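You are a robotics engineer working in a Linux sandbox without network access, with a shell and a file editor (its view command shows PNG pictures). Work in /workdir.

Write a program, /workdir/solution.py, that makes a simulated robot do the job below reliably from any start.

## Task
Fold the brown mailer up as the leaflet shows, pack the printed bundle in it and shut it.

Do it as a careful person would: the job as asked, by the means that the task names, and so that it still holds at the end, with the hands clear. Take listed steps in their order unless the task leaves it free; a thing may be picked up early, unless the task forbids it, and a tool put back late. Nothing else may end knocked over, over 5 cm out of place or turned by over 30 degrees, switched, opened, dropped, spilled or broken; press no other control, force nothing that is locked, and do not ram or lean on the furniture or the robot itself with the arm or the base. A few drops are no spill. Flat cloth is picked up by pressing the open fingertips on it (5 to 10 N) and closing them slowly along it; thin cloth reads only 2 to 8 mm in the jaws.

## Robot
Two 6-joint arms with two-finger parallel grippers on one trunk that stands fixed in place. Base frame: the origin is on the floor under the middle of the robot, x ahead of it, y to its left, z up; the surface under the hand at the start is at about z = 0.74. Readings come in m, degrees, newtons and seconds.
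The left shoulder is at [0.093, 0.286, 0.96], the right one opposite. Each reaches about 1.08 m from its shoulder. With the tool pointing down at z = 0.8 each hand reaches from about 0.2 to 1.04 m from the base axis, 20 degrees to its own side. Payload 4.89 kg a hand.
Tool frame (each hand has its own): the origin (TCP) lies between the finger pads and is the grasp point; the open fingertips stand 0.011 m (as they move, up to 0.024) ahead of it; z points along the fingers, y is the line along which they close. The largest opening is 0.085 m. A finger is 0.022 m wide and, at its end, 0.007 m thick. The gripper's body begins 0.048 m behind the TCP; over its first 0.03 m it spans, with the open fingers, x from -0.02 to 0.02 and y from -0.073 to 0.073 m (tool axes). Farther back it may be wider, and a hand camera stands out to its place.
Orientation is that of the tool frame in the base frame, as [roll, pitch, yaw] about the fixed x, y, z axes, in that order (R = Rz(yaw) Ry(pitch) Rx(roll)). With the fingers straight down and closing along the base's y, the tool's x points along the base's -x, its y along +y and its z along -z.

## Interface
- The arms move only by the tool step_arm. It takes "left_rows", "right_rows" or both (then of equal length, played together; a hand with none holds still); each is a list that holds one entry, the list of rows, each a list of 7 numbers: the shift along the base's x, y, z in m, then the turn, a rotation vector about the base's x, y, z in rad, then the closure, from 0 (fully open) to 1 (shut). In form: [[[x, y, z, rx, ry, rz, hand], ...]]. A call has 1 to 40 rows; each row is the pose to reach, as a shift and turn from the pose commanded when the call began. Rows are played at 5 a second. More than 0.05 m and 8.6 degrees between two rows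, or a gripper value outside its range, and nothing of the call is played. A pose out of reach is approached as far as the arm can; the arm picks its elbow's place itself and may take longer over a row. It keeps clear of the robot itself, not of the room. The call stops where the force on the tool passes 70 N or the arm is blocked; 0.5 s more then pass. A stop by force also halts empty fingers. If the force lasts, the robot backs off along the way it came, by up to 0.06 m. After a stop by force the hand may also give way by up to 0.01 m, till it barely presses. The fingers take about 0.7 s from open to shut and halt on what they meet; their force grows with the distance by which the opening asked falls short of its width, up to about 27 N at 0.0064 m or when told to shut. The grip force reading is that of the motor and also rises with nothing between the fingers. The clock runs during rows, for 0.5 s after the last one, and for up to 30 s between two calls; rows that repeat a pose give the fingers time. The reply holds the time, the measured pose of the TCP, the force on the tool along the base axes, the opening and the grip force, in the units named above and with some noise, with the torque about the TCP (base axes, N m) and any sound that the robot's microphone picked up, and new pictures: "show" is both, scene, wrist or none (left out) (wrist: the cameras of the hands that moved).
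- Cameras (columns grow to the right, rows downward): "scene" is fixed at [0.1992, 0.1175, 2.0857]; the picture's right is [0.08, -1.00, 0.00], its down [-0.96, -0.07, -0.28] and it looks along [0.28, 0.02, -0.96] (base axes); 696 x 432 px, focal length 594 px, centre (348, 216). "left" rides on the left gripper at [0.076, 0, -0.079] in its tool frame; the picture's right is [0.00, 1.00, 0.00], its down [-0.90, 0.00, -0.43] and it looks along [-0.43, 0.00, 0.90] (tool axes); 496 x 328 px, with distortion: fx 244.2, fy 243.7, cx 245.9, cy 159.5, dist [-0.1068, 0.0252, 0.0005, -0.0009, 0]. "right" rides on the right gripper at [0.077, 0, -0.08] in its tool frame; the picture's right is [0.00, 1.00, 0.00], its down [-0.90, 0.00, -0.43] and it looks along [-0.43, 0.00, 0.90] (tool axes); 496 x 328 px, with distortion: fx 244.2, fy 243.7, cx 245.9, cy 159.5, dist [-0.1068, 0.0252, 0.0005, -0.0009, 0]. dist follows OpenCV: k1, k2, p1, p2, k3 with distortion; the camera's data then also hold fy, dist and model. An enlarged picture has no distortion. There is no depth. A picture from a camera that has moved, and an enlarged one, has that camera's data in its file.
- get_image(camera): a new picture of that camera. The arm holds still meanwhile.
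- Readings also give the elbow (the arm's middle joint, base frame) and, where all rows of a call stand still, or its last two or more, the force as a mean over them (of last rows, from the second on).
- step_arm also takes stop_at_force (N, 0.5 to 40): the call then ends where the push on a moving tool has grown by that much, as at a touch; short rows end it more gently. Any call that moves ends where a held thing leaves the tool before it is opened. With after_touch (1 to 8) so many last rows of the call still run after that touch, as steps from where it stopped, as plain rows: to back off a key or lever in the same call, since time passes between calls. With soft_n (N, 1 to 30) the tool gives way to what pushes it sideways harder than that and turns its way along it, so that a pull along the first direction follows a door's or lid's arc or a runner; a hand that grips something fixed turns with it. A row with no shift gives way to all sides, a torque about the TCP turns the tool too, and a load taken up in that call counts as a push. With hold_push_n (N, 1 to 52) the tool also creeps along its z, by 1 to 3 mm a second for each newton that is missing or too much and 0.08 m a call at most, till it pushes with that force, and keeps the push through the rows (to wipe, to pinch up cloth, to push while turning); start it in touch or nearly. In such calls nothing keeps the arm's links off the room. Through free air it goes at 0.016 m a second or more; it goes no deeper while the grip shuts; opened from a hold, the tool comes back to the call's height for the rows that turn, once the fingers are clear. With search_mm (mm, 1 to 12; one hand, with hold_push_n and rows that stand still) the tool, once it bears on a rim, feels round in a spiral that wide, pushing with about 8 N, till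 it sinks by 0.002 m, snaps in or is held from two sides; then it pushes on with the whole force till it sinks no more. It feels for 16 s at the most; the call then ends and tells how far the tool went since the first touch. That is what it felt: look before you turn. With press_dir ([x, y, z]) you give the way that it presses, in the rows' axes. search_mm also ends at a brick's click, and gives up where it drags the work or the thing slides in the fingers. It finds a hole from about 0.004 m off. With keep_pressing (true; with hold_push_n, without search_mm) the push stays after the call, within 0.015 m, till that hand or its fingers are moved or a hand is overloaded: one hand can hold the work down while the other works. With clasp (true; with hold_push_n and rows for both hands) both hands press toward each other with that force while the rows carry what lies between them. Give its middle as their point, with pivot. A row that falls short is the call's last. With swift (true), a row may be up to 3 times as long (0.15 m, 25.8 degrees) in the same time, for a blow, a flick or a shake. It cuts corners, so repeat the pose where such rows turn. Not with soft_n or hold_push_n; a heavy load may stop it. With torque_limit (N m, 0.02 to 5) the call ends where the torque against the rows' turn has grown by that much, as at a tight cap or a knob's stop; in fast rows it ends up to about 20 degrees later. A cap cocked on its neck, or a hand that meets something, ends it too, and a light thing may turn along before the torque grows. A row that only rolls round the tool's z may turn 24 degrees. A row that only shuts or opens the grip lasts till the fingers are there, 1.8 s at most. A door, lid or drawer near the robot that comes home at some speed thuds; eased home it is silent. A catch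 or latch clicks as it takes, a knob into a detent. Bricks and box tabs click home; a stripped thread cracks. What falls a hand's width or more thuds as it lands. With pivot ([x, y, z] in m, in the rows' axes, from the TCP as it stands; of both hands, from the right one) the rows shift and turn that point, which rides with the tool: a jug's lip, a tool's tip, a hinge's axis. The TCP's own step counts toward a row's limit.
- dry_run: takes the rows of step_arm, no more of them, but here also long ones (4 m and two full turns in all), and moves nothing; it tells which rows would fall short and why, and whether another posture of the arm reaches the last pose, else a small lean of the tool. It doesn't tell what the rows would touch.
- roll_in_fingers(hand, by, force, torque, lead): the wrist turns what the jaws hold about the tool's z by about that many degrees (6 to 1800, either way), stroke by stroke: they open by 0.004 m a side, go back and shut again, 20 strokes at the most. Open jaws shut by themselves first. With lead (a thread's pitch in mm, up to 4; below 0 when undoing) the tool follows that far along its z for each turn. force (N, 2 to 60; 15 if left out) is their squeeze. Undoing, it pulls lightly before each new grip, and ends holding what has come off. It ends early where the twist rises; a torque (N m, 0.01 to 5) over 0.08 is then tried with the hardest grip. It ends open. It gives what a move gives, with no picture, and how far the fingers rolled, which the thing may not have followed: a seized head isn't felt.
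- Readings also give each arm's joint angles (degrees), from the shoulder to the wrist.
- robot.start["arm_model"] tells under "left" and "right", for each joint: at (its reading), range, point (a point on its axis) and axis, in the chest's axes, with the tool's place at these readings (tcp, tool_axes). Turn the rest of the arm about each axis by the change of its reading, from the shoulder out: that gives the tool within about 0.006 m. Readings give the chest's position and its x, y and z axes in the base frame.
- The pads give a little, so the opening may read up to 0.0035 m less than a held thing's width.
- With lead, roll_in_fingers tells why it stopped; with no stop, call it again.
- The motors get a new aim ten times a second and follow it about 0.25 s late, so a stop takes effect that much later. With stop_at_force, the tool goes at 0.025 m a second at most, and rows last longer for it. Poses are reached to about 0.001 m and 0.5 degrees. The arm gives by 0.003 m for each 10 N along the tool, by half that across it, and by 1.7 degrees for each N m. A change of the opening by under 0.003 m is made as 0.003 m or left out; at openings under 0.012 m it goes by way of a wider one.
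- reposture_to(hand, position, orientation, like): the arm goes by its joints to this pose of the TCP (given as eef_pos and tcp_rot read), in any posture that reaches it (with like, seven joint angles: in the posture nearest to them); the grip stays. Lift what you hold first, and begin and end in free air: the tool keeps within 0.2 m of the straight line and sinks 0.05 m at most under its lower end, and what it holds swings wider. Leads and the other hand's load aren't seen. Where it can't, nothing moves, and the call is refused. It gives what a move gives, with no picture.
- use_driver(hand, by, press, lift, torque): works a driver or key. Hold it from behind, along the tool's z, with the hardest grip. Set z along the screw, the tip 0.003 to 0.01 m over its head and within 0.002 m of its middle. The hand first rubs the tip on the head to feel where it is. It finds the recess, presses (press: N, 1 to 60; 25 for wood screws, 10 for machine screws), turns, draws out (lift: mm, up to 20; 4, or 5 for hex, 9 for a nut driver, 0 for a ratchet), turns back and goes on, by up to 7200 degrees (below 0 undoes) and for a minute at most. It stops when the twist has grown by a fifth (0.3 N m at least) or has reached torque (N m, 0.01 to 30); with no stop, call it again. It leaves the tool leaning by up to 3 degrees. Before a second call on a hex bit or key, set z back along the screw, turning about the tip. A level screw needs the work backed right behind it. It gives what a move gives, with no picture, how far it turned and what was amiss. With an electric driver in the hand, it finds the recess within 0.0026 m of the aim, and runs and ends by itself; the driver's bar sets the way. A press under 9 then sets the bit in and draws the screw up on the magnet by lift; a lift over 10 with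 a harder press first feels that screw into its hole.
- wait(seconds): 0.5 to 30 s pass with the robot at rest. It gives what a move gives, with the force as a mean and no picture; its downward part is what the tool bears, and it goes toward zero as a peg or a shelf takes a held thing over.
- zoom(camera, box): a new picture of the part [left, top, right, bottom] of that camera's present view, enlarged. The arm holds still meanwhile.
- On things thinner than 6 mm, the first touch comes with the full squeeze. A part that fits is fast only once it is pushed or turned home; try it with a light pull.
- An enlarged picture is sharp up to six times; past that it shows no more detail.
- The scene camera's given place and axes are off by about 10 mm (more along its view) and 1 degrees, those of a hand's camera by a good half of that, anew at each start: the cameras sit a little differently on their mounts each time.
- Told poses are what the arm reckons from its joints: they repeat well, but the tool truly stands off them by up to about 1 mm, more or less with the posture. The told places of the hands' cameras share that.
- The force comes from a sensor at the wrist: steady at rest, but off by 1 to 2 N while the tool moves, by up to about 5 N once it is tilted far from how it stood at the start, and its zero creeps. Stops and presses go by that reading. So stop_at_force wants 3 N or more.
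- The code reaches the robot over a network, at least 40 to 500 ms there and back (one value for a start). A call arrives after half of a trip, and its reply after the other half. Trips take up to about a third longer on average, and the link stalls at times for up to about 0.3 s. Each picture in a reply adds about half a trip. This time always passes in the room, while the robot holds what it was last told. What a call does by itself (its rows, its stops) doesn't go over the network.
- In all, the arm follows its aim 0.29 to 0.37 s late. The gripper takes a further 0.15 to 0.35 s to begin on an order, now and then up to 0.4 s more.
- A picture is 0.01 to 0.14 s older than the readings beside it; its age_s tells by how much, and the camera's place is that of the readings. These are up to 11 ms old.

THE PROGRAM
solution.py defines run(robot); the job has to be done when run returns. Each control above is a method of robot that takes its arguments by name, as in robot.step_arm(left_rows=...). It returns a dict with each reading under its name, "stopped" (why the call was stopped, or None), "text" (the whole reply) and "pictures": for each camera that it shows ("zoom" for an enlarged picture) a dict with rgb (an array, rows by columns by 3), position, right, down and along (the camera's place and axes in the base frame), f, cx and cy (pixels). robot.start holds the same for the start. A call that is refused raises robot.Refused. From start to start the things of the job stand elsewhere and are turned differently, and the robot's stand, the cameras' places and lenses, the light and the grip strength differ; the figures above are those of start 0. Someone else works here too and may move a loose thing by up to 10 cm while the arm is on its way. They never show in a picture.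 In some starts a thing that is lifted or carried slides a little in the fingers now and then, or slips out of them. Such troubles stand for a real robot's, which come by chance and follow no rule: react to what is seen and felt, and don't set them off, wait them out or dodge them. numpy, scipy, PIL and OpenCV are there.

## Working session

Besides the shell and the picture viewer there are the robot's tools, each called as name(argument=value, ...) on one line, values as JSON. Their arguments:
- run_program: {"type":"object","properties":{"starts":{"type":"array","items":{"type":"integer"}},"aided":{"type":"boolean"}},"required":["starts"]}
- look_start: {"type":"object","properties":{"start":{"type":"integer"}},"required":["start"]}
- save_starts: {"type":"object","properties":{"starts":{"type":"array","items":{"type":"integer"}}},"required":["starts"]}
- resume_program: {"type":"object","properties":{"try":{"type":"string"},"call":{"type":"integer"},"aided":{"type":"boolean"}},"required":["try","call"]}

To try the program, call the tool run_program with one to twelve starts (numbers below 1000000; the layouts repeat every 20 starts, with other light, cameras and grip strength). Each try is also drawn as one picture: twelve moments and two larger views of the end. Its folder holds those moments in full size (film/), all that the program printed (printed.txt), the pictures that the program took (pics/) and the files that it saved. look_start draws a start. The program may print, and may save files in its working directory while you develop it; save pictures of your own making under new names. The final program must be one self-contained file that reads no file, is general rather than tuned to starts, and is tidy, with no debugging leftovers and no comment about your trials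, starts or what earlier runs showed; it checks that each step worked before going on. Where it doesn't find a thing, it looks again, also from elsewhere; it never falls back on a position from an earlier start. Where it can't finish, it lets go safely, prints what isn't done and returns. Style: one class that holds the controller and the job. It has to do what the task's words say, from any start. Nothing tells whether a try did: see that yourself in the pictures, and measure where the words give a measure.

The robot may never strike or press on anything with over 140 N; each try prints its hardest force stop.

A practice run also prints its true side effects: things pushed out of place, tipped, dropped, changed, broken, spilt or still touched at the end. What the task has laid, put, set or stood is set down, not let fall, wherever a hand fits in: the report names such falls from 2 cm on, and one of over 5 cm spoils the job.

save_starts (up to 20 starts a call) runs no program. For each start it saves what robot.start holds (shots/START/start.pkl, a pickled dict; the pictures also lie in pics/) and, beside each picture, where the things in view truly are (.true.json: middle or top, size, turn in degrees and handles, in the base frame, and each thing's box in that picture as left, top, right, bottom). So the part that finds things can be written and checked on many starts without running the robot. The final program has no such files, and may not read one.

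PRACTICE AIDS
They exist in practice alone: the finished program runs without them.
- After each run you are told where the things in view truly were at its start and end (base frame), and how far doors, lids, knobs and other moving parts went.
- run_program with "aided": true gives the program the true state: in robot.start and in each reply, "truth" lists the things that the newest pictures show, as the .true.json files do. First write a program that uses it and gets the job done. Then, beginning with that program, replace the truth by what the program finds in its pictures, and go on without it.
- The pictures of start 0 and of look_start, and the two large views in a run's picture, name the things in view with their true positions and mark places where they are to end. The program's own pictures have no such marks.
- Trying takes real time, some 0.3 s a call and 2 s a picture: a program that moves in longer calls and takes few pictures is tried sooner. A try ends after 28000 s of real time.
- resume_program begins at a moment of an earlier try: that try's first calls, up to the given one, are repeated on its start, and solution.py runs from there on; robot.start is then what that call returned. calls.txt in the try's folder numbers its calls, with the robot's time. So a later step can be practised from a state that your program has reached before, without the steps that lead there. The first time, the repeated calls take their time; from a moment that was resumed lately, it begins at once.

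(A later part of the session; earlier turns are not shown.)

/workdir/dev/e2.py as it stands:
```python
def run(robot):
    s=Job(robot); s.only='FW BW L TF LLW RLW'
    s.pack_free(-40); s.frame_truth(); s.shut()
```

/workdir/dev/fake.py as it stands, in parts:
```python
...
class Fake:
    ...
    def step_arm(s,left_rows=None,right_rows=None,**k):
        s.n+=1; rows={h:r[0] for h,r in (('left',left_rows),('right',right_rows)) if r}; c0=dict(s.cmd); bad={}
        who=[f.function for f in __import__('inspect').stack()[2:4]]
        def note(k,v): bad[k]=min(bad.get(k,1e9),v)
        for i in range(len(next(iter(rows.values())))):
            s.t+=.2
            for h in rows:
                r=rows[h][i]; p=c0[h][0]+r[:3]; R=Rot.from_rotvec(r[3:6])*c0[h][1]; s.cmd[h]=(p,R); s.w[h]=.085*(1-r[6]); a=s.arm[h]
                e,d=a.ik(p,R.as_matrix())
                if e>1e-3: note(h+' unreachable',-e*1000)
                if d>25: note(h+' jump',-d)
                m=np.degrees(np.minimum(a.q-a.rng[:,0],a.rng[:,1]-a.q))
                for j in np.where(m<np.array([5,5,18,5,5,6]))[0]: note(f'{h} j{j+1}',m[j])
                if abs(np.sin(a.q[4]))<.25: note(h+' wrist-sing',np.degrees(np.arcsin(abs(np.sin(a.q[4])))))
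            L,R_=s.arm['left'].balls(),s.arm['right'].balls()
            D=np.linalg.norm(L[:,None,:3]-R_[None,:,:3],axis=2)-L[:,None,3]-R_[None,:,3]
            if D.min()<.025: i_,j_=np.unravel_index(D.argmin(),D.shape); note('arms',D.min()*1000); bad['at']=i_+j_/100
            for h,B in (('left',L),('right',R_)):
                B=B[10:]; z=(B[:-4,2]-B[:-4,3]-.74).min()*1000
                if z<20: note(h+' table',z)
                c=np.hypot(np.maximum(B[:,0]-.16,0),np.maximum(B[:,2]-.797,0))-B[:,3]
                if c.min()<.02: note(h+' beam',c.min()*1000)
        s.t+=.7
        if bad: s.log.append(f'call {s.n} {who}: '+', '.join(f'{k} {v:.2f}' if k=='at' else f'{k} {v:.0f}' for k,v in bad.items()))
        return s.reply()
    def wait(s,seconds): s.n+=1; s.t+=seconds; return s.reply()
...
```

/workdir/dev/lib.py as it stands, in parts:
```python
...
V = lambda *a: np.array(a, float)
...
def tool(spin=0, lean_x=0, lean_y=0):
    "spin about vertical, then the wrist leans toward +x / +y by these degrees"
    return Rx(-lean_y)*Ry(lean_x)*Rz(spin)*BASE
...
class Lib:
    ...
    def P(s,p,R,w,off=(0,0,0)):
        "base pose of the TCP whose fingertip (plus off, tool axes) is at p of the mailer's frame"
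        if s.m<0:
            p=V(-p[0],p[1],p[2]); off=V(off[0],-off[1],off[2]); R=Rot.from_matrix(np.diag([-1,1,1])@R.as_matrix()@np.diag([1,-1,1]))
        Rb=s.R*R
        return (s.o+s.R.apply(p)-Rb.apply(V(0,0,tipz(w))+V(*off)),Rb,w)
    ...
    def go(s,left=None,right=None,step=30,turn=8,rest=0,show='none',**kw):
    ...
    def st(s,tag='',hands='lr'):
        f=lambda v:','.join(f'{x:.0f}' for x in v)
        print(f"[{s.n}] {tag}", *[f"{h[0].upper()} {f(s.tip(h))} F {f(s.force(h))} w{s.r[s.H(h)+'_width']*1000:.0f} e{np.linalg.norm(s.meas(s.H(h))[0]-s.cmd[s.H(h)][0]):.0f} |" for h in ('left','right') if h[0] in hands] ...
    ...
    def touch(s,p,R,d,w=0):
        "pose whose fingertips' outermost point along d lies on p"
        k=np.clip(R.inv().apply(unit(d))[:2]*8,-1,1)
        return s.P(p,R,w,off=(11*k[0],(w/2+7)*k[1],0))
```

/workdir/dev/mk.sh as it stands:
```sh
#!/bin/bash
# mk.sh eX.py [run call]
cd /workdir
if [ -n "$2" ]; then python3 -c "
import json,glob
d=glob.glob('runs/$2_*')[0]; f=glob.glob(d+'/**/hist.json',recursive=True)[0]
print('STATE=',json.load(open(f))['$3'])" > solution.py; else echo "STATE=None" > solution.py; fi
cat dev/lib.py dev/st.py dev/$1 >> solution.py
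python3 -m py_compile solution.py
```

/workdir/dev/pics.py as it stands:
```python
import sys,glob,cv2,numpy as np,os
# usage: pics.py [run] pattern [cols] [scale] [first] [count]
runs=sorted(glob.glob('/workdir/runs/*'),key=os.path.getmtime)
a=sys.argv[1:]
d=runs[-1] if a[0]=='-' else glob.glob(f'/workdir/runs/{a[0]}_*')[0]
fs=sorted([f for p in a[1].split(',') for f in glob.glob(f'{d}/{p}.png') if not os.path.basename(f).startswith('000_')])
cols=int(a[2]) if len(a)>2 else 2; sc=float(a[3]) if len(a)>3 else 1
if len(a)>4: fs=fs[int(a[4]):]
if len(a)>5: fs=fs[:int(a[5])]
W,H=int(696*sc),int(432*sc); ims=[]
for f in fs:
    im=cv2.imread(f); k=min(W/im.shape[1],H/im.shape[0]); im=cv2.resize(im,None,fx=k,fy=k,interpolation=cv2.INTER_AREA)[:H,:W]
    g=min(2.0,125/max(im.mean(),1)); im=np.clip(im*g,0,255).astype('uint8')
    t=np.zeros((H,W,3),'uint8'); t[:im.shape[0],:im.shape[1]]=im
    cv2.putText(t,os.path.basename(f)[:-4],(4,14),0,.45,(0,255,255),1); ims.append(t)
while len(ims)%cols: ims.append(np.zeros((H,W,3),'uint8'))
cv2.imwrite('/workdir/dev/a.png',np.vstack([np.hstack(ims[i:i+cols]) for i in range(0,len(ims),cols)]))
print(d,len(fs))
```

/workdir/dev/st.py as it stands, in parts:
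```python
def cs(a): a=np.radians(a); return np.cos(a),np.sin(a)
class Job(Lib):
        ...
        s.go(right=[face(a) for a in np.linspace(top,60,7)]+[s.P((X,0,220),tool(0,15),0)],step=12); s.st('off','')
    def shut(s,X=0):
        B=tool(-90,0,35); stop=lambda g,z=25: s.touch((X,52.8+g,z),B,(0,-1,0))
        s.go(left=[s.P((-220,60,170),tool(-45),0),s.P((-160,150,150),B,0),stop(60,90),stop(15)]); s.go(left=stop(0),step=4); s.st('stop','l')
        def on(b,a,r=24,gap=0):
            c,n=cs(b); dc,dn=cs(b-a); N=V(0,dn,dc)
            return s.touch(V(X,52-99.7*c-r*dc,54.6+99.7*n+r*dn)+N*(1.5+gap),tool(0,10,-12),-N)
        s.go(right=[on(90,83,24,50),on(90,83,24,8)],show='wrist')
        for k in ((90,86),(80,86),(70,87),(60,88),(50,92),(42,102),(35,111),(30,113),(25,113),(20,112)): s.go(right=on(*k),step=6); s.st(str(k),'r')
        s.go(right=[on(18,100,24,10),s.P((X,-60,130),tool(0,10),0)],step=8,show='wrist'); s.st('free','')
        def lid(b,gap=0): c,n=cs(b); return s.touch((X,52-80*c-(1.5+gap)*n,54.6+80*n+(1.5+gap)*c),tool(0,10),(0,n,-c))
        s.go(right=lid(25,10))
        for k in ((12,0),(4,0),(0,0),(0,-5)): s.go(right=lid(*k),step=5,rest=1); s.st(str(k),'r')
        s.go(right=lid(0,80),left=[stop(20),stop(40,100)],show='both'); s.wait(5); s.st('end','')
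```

resume_program(try="038_start4", call=183, aided=true)

```text
start 4: the program crashed; ended at 491 s after 4 calls; force stops 0; side effects: none; picture: runs/039_start4/film.png
truly, at the start (base frame, m): brown mailer middle [0.452, 0.171, 0.741], turned -97.0 degrees; printed bundle middle [0.529, -0.143, 0.766], turned -156.0 degrees; brown mailer inside top [0.456, 0.17, 0.743], turned -97.0 degrees; bundle board middle [0.529, -0.143, 0.743], turned 114.0 degrees; brown mailer right lid wing middle [0.589, 0.017, 0.741], turned to 0.0 degrees (shut 90.0, open 0.0); brown mailer right back ear middle [0.51, 0.016, 0.741], turned to 0.0 degrees (shut 90.0, open 0.0); brown mailer right inner wall middle [0.425, -0.04, 0.741], turned to 0.0 degrees (shut 90.0, open 0.0); brown mailer right wall top middle [0.429, -0.012, 0.741], turned to 0.0 degrees (shut 90.0, open 0.0); brown mailer right outer wall middle [0.433, 0.018, 0.741], turned to -0.0 degrees (shut 90.0, open 0.0); brown mailer left back ear middle [0.547, 0.306, 0.741], turned to 0.0 degrees (shut 90.0, open 0.0); brown mailer left lid wing middle [0.623, 0.285, 0.741], turned to 0.0 degrees (shut 90.0, open 0.0); brown mailer left outer wall middle [0.472, 0.324, 0.741], turned to -0.0 degrees (shut 90.0, open 0.0); brown mailer left wall top middle [0.476, 0.353, 0.741], turned to 0.0 degrees (shut 90.0, open 0.0); brown mailer left inner wall middle [0.479, 0.382, 0.741], turned to 0.0 degrees (shut 90.0, open 0.0); brown mailer right front ear middle [0.358, 0.036, 0.741], turned to -0.0 degrees (shut 90.0, open 0.0); mailer leaflet middle [0.826, 0.299, 0.873], turned -84.0 degrees
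truly, at the end (base frame, m): brown mailer middle [0.472, 0.253, 0.741], turned -88.0 degrees; printed bundle middle [0.464, 0.247, 0.763], turned -92.0 degrees; brown mailer inside top [0.476, 0.254, 0.743], turned -88.0 degrees; brown mailer back wall middle [0.523, 0.256, 0.768], turned to 89.2 degrees (shut 90.0, open 0.0); brown mailer lid middle [0.525, 0.256, 0.844], turned to -1.0 degrees (shut 90.0, open 0.0); brown mailer tuck flap middle [0.504, 0.255, 0.898], turned to 82.9 degrees (shut 90.0, open 0.0); brown mailer front wall middle [0.42, 0.251, 0.768], turned to 89.5 degrees (shut 90.0, open 0.0); brown mailer right lid wing middle [0.511, 0.137, 0.846], turned to 83.2 degrees (shut 90.0, open 0.0); brown mailer left lid wing middle [0.502, 0.372, 0.846], turned to 86.6 degrees (shut 90.0, open 0.0); brown mailer right inner wall middle [0.477, 0.133, 0.768], turned to 84.4 degrees (shut 90.0, open 0.0); brown mailer left inner wall middle [0.467, 0.374, 0.769], turned to 86.9 degrees (shut 90.0, open 0.0); brown mailer right wall top middle [0.477, 0.129, 0.794], turned to 94.8 degrees (shut 90.0, open 0.0); brown mailer left wall top middle [0.466, 0.378, 0.794], turned to 92.4 degrees (shut 90.0, open 0.0); brown mailer right outer wall middle [0.477, 0.126, 0.768], turned to 89.5 degrees (shut 90.0, open 0.0); brown mailer left outer wall middle [0.466, 0.381, 0.768], turned to 89.5 degrees (shut 90.0, open 0.0); brown mailer right front ear middle [0.447, 0.128, 0.767], turned to 89.4 degrees (shut 90.0, open 0.0)
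truly, parts that move: brown mailer right lid wing turns from 90 (shut) to 0 (open) degrees: 0 at the start, 0 to 83.2 on the way, 83.2 at the end; brown mailer right back ear turns from 90 (shut) to 0 (open) degrees: 0 at the start, 0 to 0 on the way, 0 at the end; brown mailer right inner wall turns from 90 (shut) to 0 (open) degrees: 0 at the start, 0 to 84.4 on the way, 84.4 at the end; brown mailer right wall top turns from 90 (shut) to 0 (open) degrees: 0 at the start, 0 to 94.8 on the way, 94.8 at the end; brown mailer right outer wall turns from 90 (shut) to 0 (open) degrees: -0 at the start, -0 to 89.5 on the way, 89.5 at the end; brown mailer left back ear turns from 90 (shut) to 0 (open) degrees: 0 at the start, 0 to 89.4 on the way, 89.4 at the end; brown mailer left lid wing turns from 90 (shut) to 0 (open) degrees: 0 at the start, 0 to 86.6 on the way, 86.6 at the end; brown mailer left outer wall turns from 90 (shut) to 0 (open) degrees: -0 at the start, -0 to 89.5 on the way, 89.5 at the end
frame [471.6 253.3 740. ] -87.49
[186] stop L 1,59,21 F -0,-1,1 w0 e1 | box 0,0,1 y-88 t0 FW=90 BW=89 L=-1 TF=83 LLW=87 RLW=83
   * right hand out of reach, approached as far as the arm can: row 4 (row 4: the arm would meet the other arm; short by 0.021 m and 0.0 degrees)
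Traceback (most recent call last):
  File "solution.py", line 319, in run
    s.pack_free(-40); s.frame_truth(); s.shut()
                                       ~~~~~~^^
  File "solution.py", line 310, in shut
    s.go(right=[on(90,83,24,50),on(90,83,24,8)],show='wrist')
    ~~~~^^^^^^^^^^^^^^^^^^^^^^^^^^^^^^^^^^^^^^^^^^^^^^^^^^^^^
  File "solution.py", line 93, in go
    if short: raise RuntimeError(f'call {s.n}: {short}')
              ^^^^^^^^^^^^^^^^^^^^^^^^^^^^^^^^^^^^^^^^^^
RuntimeError: call 187: ['right hand out of reach, approached as far as the arm can: row 4 (row 4: the arm would meet the other arm; short by 0.021 m and 0.0 degrees)']
```

```bash
cd /workdir && sed -i 's/if D.min()<.025:/if D.min()<float(__import__("os").environ.get("CL",.025)):/' dev/fake.py && CL=.09 python3 dev/fake.py 471,253; python3 dev/pics.py 039 'film/11*' 1 1.3
```

```text
== 471,253 22 calls 41 s
call 1 ['pack_free', 'run']: left j3 8, arms 77, at 28.33
call 2 ['shut', 'run']: arms 81, at 20.30
call 3 ['shut', 'run']: arms 67, at 20.30
call 4 ['shut', 'run']: arms 30, at 20.27
call 5 ['shut', 'run']: arms 30, at 28.33
call 6 ['shut', 'run']: arms 32, at 28.33
call 7 ['shut', 'run']: arms 44, at 28.33
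call 8 ['shut', 'run']: arms 69, at 28.33
call 9 ['shut', 'run']: arms 82, at 28.33
call 16 ['shut', 'run']: arms 81, at 20.23
call 17 ['shut', 'run']: arms 75, at 28.27
call 18 ['shut', 'run']: arms 67, at 28.27
call 19 ['shut', 'run']: arms 59, at 28.27
call 20 ['shut', 'run']: arms 57, at 28.27
call 21 ['shut', 'run']: arms 76, at 20.23
/workdir/runs/039_start4 1
```

View /workdir/dev/a.png

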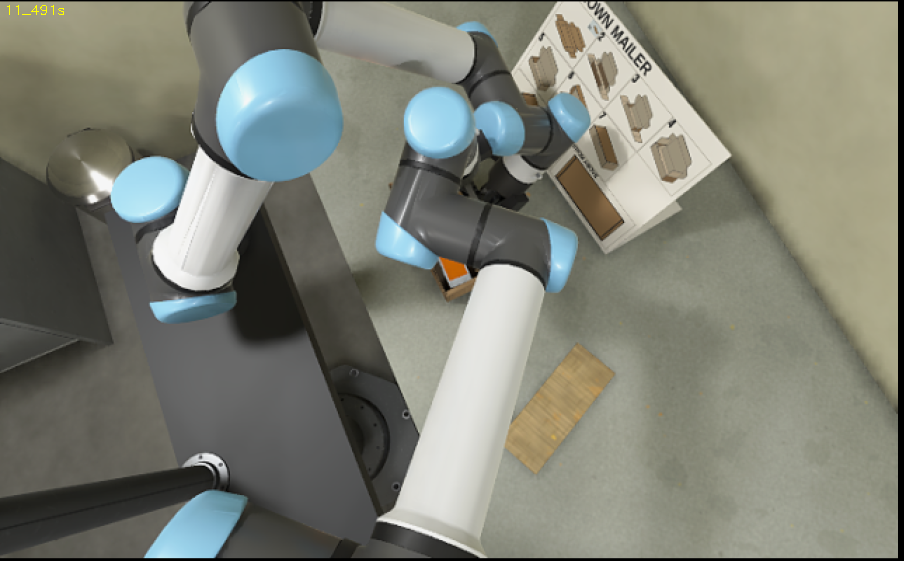

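```bash
cd /workdir && sed -i 's/get("CL",.025)/get("CL",.06)/' dev/fake.py && sed -i 's/B=tool(-90,0,35); stop/B=tool(-90,-25,35); stop/; s/(1.5+gap),tool(0,10,-12),-N)/(1.5+gap),tool(0,25,-12),-N)/; s/tool(0,10),(0,n,-c))/tool(0,25),(0,n,-c))/; s/s.P((X,-60,130),tool(0,10),0)/s.P((X,-60,130),tool(0,25),0)/' dev/st.py && dev/mk.sh e2.py 038 183;  python3 dev/fake.py 471,253
```

```text
== 471,253 22 calls 41 s
call 1 ['pack_free', 'run']: left j3 8
call 4 ['shut', 'run']: arms 44, at 28.33
call 5 ['shut', 'run']: arms 38, at 28.33
call 6 ['shut', 'run']: arms 40, at 28.33
call 7 ['shut', 'run']: arms 50, at 28.33
```

resume_program(try="038_start4", call=183, aided=true)

```text
start 4: the program ran to its end; ended at 525 s after 22 calls; force stops 0; side effects: none; picture: runs/040_start4/film.png
truly, at the start (base frame, m): brown mailer middle [0.452, 0.171, 0.741], turned -97.0 degrees; printed bundle middle [0.529, -0.143, 0.766], turned -156.0 degrees; brown mailer inside top [0.456, 0.17, 0.743], turned -97.0 degrees; bundle board middle [0.529, -0.143, 0.743], turned 114.0 degrees; brown mailer right lid wing middle [0.589, 0.017, 0.741], turned to 0.0 degrees (shut 90.0, open 0.0); brown mailer right back ear middle [0.51, 0.016, 0.741], turned to 0.0 degrees (shut 90.0, open 0.0); brown mailer right inner wall middle [0.425, -0.04, 0.741], turned to 0.0 degrees (shut 90.0, open 0.0); brown mailer right wall top middle [0.429, -0.012, 0.741], turned to 0.0 degrees (shut 90.0, open 0.0); brown mailer right outer wall middle [0.433, 0.018, 0.741], turned to -0.0 degrees (shut 90.0, open 0.0); brown mailer left back ear middle [0.547, 0.306, 0.741], turned to 0.0 degrees (shut 90.0, open 0.0); brown mailer left lid wing middle [0.623, 0.285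, 0.741], turned to 0.0 degrees (shut 90.0, open 0.0); brown mailer left outer wall middle [0.472, 0.324, 0.741], turned to -0.0 degrees (shut 90.0, open 0.0); brown mailer left wall top middle [0.476, 0.353, 0.741], turned to 0.0 degrees (shut 90.0, open 0.0); brown mailer left inner wall middle [0.479, 0.382, 0.741], turned to 0.0 degrees (shut 90.0, open 0.0); brown mailer right front ear middle [0.358, 0.036, 0.741], turned to -0.0 degrees (shut 90.0, open 0.0); mailer leaflet middle [0.826, 0.299, 0.873], turned -84.0 degrees
truly, at the end (base frame, m): brown mailer middle [0.472, 0.253, 0.741], turned -88.0 degrees; printed bundle middle [0.464, 0.247, 0.763], turned -91.0 degrees; brown mailer inside top [0.476, 0.254, 0.743], turned -88.0 degrees; brown mailer tuck flap middle [0.5, 0.255, 0.897], turned to 82.9 degrees (shut 90.0, open 0.0); brown mailer lid middle [0.523, 0.256, 0.844], turned to -0.2 degrees (shut 90.0, open 0.0); brown mailer back wall middle [0.523, 0.256, 0.768], turned to 90.1 degrees (shut 90.0, open 0.0); brown mailer front wall middle [0.42, 0.251, 0.768], turned to 89.5 degrees (shut 90.0, open 0.0); brown mailer right lid wing middle [0.509, 0.137, 0.845], turned to 83.2 degrees (shut 90.0, open 0.0); brown mailer left lid wing middle [0.499, 0.372, 0.845], turned to 86.6 degrees (shut 90.0, open 0.0); brown mailer right wall top middle [0.477, 0.129, 0.794], turned to 94.8 degrees (shut 90.0, open 0.0); brown mailer left wall top middle [0.466, 0.378, 0.794], turned to 92.4 degrees (shut 90.0, open 0.0); brown mailer right inner wall middle [0.477, 0.133, 0.768], turned to 84.4 degrees (shut 90.0, open 0.0); brown mailer right outer wall middle [0.477, 0.126, 0.768], turned to 89.5 degrees (shut 90.0, open 0.0); brown mailer left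 inner wall middle [0.467, 0.374, 0.769], turned to 86.9 degrees (shut 90.0, open 0.0); brown mailer left outer wall middle [0.466, 0.381, 0.768], turned to 89.5 degrees (shut 90.0, open 0.0); mailer leaflet middle [0.826, 0.299, 0.873], turned -84.0 degrees
truly, parts that move: brown mailer right lid wing turns from 90 (shut) to 0 (open) degrees: 0 at the start, 0 to 83.2 on the way, 83.2 at the end; brown mailer right back ear turns from 90 (shut) to 0 (open) degrees: 0 at the start, 0 to 0 on the way, 0 at the end; brown mailer right inner wall turns from 90 (shut) to 0 (open) degrees: 0 at the start, 0 to 84.4 on the way, 84.4 at the end; brown mailer right wall top turns from 90 (shut) to 0 (open) degrees: 0 at the start, 0 to 94.8 on the way, 94.8 at the end; brown mailer right outer wall turns from 90 (shut) to 0 (open) degrees: -0 at the start, -0 to 89.5 on the way, 89.5 at the end; brown mailer left back ear turns from 90 (shut) to 0 (open) degrees: 0 at the start, 0 to 0 on the way, 0 at the end; brown mailer left lid wing turns from 90 (shut) to 0 (open) degrees: 0 at the start, 0 to 86.6 on the way, 86.6 at the end; brown mailer left outer wall turns from 90 (shut) to 0 (open) degrees: -0 at the start, -0 to 89.5 on the way, 89.5 at the end
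frame [471.7 253.4 740. ] -87.5
[186] stop L 11,62,24 F -0,2,3 w0 e1 | box 0,0,1 y-88 t0 FW=90 BW=90 L=0 TF=83 LLW=87 RLW=83
[188] (90, 86) R -6,38,162 F 1,1,1 w0 e1 | box 0,0,1 y-88 t0 FW=90 BW=90 L=1 TF=83 LLW=87 RLW=83
[189] (80, 86) R -6,20,155 F 1,2,2 w0 e2 | box 0,0,1 y-88 t0 FW=90 BW=92 L=7 TF=87 LLW=87 RLW=83
[190] (70, 87) R -6,-13,143 F 1,1,2 w0 e1 | box 0,0,1 y-88 t0 FW=90 BW=91 L=7 TF=97 LLW=87 RLW=83
[191] (60, 88) R -6,-31,131 F 1,1,1 w0 e1 | box 0,0,1 y-88 t0 FW=90 BW=91 TF=83 LLW=87 RLW=83
[192] (50, 92) R -6,-42,115 F 1,1,0 w0 e1 | box 0,0,1 y-88 t0 FW=90 BW=91 TF=83 LLW=87 RLW=83
[193] (42, 102) R -6,-47,101 F 1,1,0 w0 e1 | box 0,0,1 y-88 t0 FW=90 BW=91 TF=83 LLW=87 RLW=83
[194] (35, 111) R -7,-48,88 F 1,1,1 w0 e2 | box 0,0,1 y-88 t0 FW=90 BW=91 TF=83 LLW=87 RLW=83
[195] (30, 113) R -6,-50,80 F 2,0,0 w0 e1 | box 0,0,1 y-88 t0 FW=90 BW=91 TF=83 LLW=87 RLW=83
[196] (25, 113) R -5,-52,72 F 1,1,0 w0 e1 | box 0,0,1 y-88 t0 FW=90 BW=91 TF=83 LLW=87 RLW=83
[197] (20, 112) R -4,-52,63 F 1,1,0 w0 e2 | box 0,0,1 y-88 t0 FW=90 BW=91 TF=83 LLW=87 RLW=83
[198] free box 0,0,1 y-88 t0 FW=90 BW=91 TF=83 LLW=87 RLW=83
[200] (12, 0) R -6,-38,74 F 1,-0,0 w0 e2 | box 0,0,1 y-88 t0 FW=90 BW=91 TF=83 LLW=87 RLW=83
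[201] (4, 0) R -6,-35,64 F 1,-0,1 w0 e1 | box 0,0,1 y-88 t0 FW=90 BW=91 L=1 TF=90 LLW=87 RLW=83
[202] (0, 0) R -7,-28,59 F 1,-2,2 w0 e1 | box 0,0,1 y-88 t0 FW=90 BW=90 TF=102 LLW=87 RLW=83
[203] (0, -5) R -6,-29,54 F -0,-1,3 w0 e1 | box 0,0,1 y-88 t0 FW=90 BW=90 TF=110 LLW=87 RLW=83
[205] end box 0,0,1 y-88 t0 FW=90 BW=90 TF=83 LLW=87 RLW=83
```

```bash
cd /workdir && python3 - <<'EOF'
s=open('/workdir/dev/st.py').read()
a=s.index("    def shut(s")
s=s[:a]+'''    def shut(s,XA=-40,XB=12):
        A=tool(0,-35); B=tool(0,35,-12)
        def top(b,d=0): c,n=cs(b); return s.touch((XA,52-99.7*c,54.6+99.7*n+1.5-d),A,(0,0,-1))
        def on(b,a,r=33,gap=0):
            c,n=cs(b); dc,dn=cs(b-a); N=V(0,dn,dc)
            return s.touch(V(XB,52-99.7*c-r*dc,54.6+99.7*n+r*dn)+N*(1.5+gap),B,(0,1,-.3))
        s.go(left=[s.P((-170,0,210),tool(0,-25),0),top(90,-25)],right=s.P((90,-110,130),B,0))
        s.go(left=top(90,2),step=5); s.st('top','l')
        for b,d in ((84,3),(78,3),(70,3),(62,2),(54,2),(46,1),(38,1)): s.go(left=top(b,d),step=6); s.st(str(b),'l')
        s.go(right=on(38,80,33,15),show='wrist')
        s.go(right=[on(38,90),on(38,101),on(38,112)],step=5); s.st('in')
        for b,r in ((32,33),(27,32),(21,27)): s.go(left=top(b,1),right=on(b,112,r),step=5); s.st(str(b))
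        s.go(right=[on(21,100,27,12),s.P((60,-90,110),B,0)],step=8); s.st('free','l')
        for b,d in ((14,1),(7,1),(0,0),(0,4)): s.go(left=top(b,d),step=6,rest=1); s.st(str(b),'l')
        s.go(left=top(0,-80),show='both'); s.wait(5); s.st('end','')
'''
open('/workdir/dev/st.py','w').write(s)
EOF
dev/mk.sh e2.py 038 183;  python3 dev/fake.py 471,253
```

```text
== 471,253 22 calls 38 s
call 1 ['pack_free', 'run']: left j3 8
call 11 ['shut', 'run']: arms 50, at 33.33
call 12 ['shut', 'run']: arms 44, at 33.33
call 13 ['shut', 'run']: arms 44, at 33.33
call 14 ['shut', 'run']: arms 43, at 33.33
call 15 ['shut', 'run']: arms 40, at 33.33
call 16 ['shut', 'run']: arms 41, at 33.33
```

resume_program(try="038_start4", call=183, aided=true)

```text
start 4: the program ran to its end; ended at 522 s after 22 calls; force stops 4, the hardest at 83 N; side effects: none; picture: runs/041_start4/film.png
truly, at the start (base frame, m): brown mailer middle [0.452, 0.171, 0.741], turned -97.0 degrees; printed bundle middle [0.529, -0.143, 0.766], turned -156.0 degrees; brown mailer inside top [0.456, 0.17, 0.743], turned -97.0 degrees; bundle board middle [0.529, -0.143, 0.743], turned 114.0 degrees; brown mailer right lid wing middle [0.589, 0.017, 0.741], turned to 0.0 degrees (shut 90.0, open 0.0); brown mailer right back ear middle [0.51, 0.016, 0.741], turned to 0.0 degrees (shut 90.0, open 0.0); brown mailer right inner wall middle [0.425, -0.04, 0.741], turned to 0.0 degrees (shut 90.0, open 0.0); brown mailer right wall top middle [0.429, -0.012, 0.741], turned to 0.0 degrees (shut 90.0, open 0.0); brown mailer right outer wall middle [0.433, 0.018, 0.741], turned to -0.0 degrees (shut 90.0, open 0.0); brown mailer left back ear middle [0.547, 0.306, 0.741], turned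 to 0.0 degrees (shut 90.0, open 0.0); brown mailer left lid wing middle [0.623, 0.285, 0.741], turned to 0.0 degrees (shut 90.0, open 0.0); brown mailer left outer wall middle [0.472, 0.324, 0.741], turned to -0.0 degrees (shut 90.0, open 0.0); brown mailer left wall top middle [0.476, 0.353, 0.741], turned to 0.0 degrees (shut 90.0, open 0.0); brown mailer left inner wall middle [0.479, 0.382, 0.741], turned to 0.0 degrees (shut 90.0, open 0.0); brown mailer right front ear middle [0.358, 0.036, 0.741], turned to -0.0 degrees (shut 90.0, open 0.0); mailer leaflet middle [0.826, 0.299, 0.873], turned -84.0 degrees
truly, at the end (base frame, m): brown mailer middle [0.476, 0.259, 0.741], turned -89.0 degrees; printed bundle middle [0.468, 0.253, 0.763], turned -92.0 degrees; brown mailer inside top [0.48, 0.259, 0.743], turned -89.0 degrees; brown mailer tuck flap middle [0.452, 0.259, 0.869], turned to 82.8 degrees (shut 90.0, open 0.0); brown mailer lid middle [0.5, 0.259, 0.837], turned to 30.7 degrees (shut 90.0, open 0.0); brown mailer right lid wing middle [0.486, 0.141, 0.827], turned to 83.4 degrees (shut 90.0, open 0.0); brown mailer left lid wing middle [0.481, 0.376, 0.827], turned to 86.7 degrees (shut 90.0, open 0.0); brown mailer right front ear middle [0.449, 0.134, 0.767], turned to 89.4 degrees (shut 90.0, open 0.0); brown mailer right wall top middle [0.479, 0.135, 0.794], turned to 94.8 degrees (shut 90.0, open 0.0); brown mailer front wall middle [0.425, 0.258, 0.768], turned to 89.5 degrees (shut 90.0, open 0.0); brown mailer right inner wall middle [0.478, 0.139, 0.768], turned to 84.4 degrees (shut 90.0, open 0.0); brown mailer left wall top middle [0.474, 0.383, 0.794], turned to 92.4 degrees (shut 90.0, open 0.0); brown mailer right outer wall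 middle [0.479, 0.131, 0.768], turned to 89.5 degrees (shut 90.0, open 0.0); brown mailer left front ear middle [0.445, 0.383, 0.767], turned to 89.4 degrees (shut 90.0, open 0.0); brown mailer left inner wall middle [0.474, 0.379, 0.769], turned to 86.9 degrees (shut 90.0, open 0.0); brown mailer left outer wall middle [0.474, 0.386, 0.768], turned to 89.5 degrees (shut 90.0, open 0.0)
truly, parts that move: brown mailer right lid wing turns from 90 (shut) to 0 (open) degrees: 0 at the start, 0 to 87.7 on the way, 83.4 at the end; brown mailer right back ear turns from 90 (shut) to 0 (open) degrees: 0 at the start, 0 to 0 on the way, 0 at the end; brown mailer right inner wall turns from 90 (shut) to 0 (open) degrees: 0 at the start, 0 to 84.4 on the way, 84.4 at the end; brown mailer right wall top turns from 90 (shut) to 0 (open) degrees: 0 at the start, 0 to 94.9 on the way, 94.8 at the end; brown mailer right outer wall turns from 90 (shut) to 0 (open) degrees: -0 at the start, -0 to 89.5 on the way, 89.5 at the end; brown mailer left back ear turns from 90 (shut) to 0 (open) degrees: 0 at the start, 0 to 0 on the way, 0 at the end; brown mailer left lid wing turns from 90 (shut) to 0 (open) degrees: 0 at the start, 0 to 87.7 on the way, 86.7 at the end; brown mailer left outer wall turns from 90 (shut) to 0 (open) degrees: -0 at the start, -0 to 89.5 on the way, 89.5 at the end
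3.4 740. ] -87.5
[186] top L -34,52,158 F 0,2,7 w0 e1 | box 0,0,1 y-88 t0 FW=90 BW=89 L=-1 TF=88 LLW=87 RLW=83
[187] 84 L -34,42,157 F -0,3,8 w0 e1 | box 0,0,1 y-88 t0 FW=90 BW=90 L=3 TF=89 LLW=87 RLW=83
[188] 78 L -34,32,155 F -1,3,9 w0 e1 | box 0,0,1 y-88 t0 FW=90 BW=91 L=7 TF=88 LLW=87 RLW=83
[189] 70 L -34,19,152 F -1,4,11 w0 e2 | box 0,0,1 y-88 t0 FW=90 BW=92 L=14 TF=87 LLW=87 RLW=83
[190] 62 L -34,6,148 F -0,3,12 w0 e2 | box 0,0,1 y-88 t0 FW=90 BW=92 L=22 TF=87 LLW=87 RLW=83
[191] 54 L -34,-6,141 F -1,0,14 w0 e3 | box 0,0,1 y-88 t0 FW=90 BW=92 L=30 TF=85 LLW=87 RLW=83
[192] 46 L -34,-18,133 F -1,-1,13 w0 e2 | box 0,0,1 y-88 t0 FW=90 BW=91 L=39 TF=85 LLW=87 RLW=86
[193] 38 L -34,-27,121 F -1,-0,10 w0 e1 | box 1,2,1 y-88 t0 FW=90 BW=91 L=48 TF=84 LLW=88 RLW=88
[195] in L -33,-27,121 F 0,2,7 w0 e1 | R 7,-49,85 F 1,-2,1 w0 e1 | box 1,3,1 y-88 t0 FW=90 BW=91 L=49 TF=108 LLW=88 RLW=88
[196] 32 L -33,-31,114 F 2,6,10 w0 e2 | R 6,-52,76 F 1,-0,2 w0 e1 | box 1,4,2 y-88 t0 FW=90 BW=92 L=54 TF=107 LLW=88 RLW=88
[197] 27 L -33,-33,113 F 4,9,30 w0 e9 | R 7,-52,69 F 2,-1,2 w0 e1 | box -0,4,2 y-88 t1 FW=90 BW=92 L=54 TF=110 LLW=88 RLW=88
[198] 21 L -33,-33,112 F 6,14,56 w0 e19 | R 7,-54,64 F 2,-1,2 w0 e2 | box -0,4,2 y-88 t1 FW=90 BW=92 L=54 TF=108 LLW=88 RLW=88
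[199] free L -34,-33,112 F 6,13,60 w0 e19 | box -0,4,2 y-88 t1 FW=90 BW=92 L=54 TF=84 LLW=88 RLW=88
  stopped: stopped in row 3 (left hand): the force on the tool passed its limit at 74 N (the readings are from after the stop); the commanded pose is now the measured one
[200] 14 L -36,-32,114 F -2,1,9 w0 e0 | box -1,3,1 y-88 t0 FW=90 BW=91 L=54 TF=84 LLW=88 RLW=88
  stopped: stopped in row 6 (left hand): the force on the tool passed its limit at 82 N (the readings are from after the stop); the commanded pose is now the measured one
[201] 7 L -37,-32,114 F -4,-0,9 w0 e0 | box -3,3,1 y-88 t0 FW=90 BW=91 L=54 TF=83 LLW=88 RLW=88
  stopped: stopped in row 6 (left hand): the force on the tool passed its limit at 83 N (the readings are from after the stop); the commanded pose is now the measured one
[202] 0 L -38,-31,114 F -1,3,9 w0 e0 | box -3,4,1 y-89 t0 FW=90 BW=91 L=54 TF=83 LLW=88 RLW=88
  stopped: stopped in row 6 (left hand): the force on the tool passed its limit at 79 N (the readings are from after the stop); the commanded pose is now the measured one
[203] 0 L -39,-30,114 F -2,2,9 w0 e0 | box -5,5,1 y-89 t0 FW=90 BW=91 L=54 TF=83 LLW=88 RLW=88
[205] end box -5,5,1 y-89 t0 FW=90 L=31 TF=83 LLW=87 RLW=83
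```

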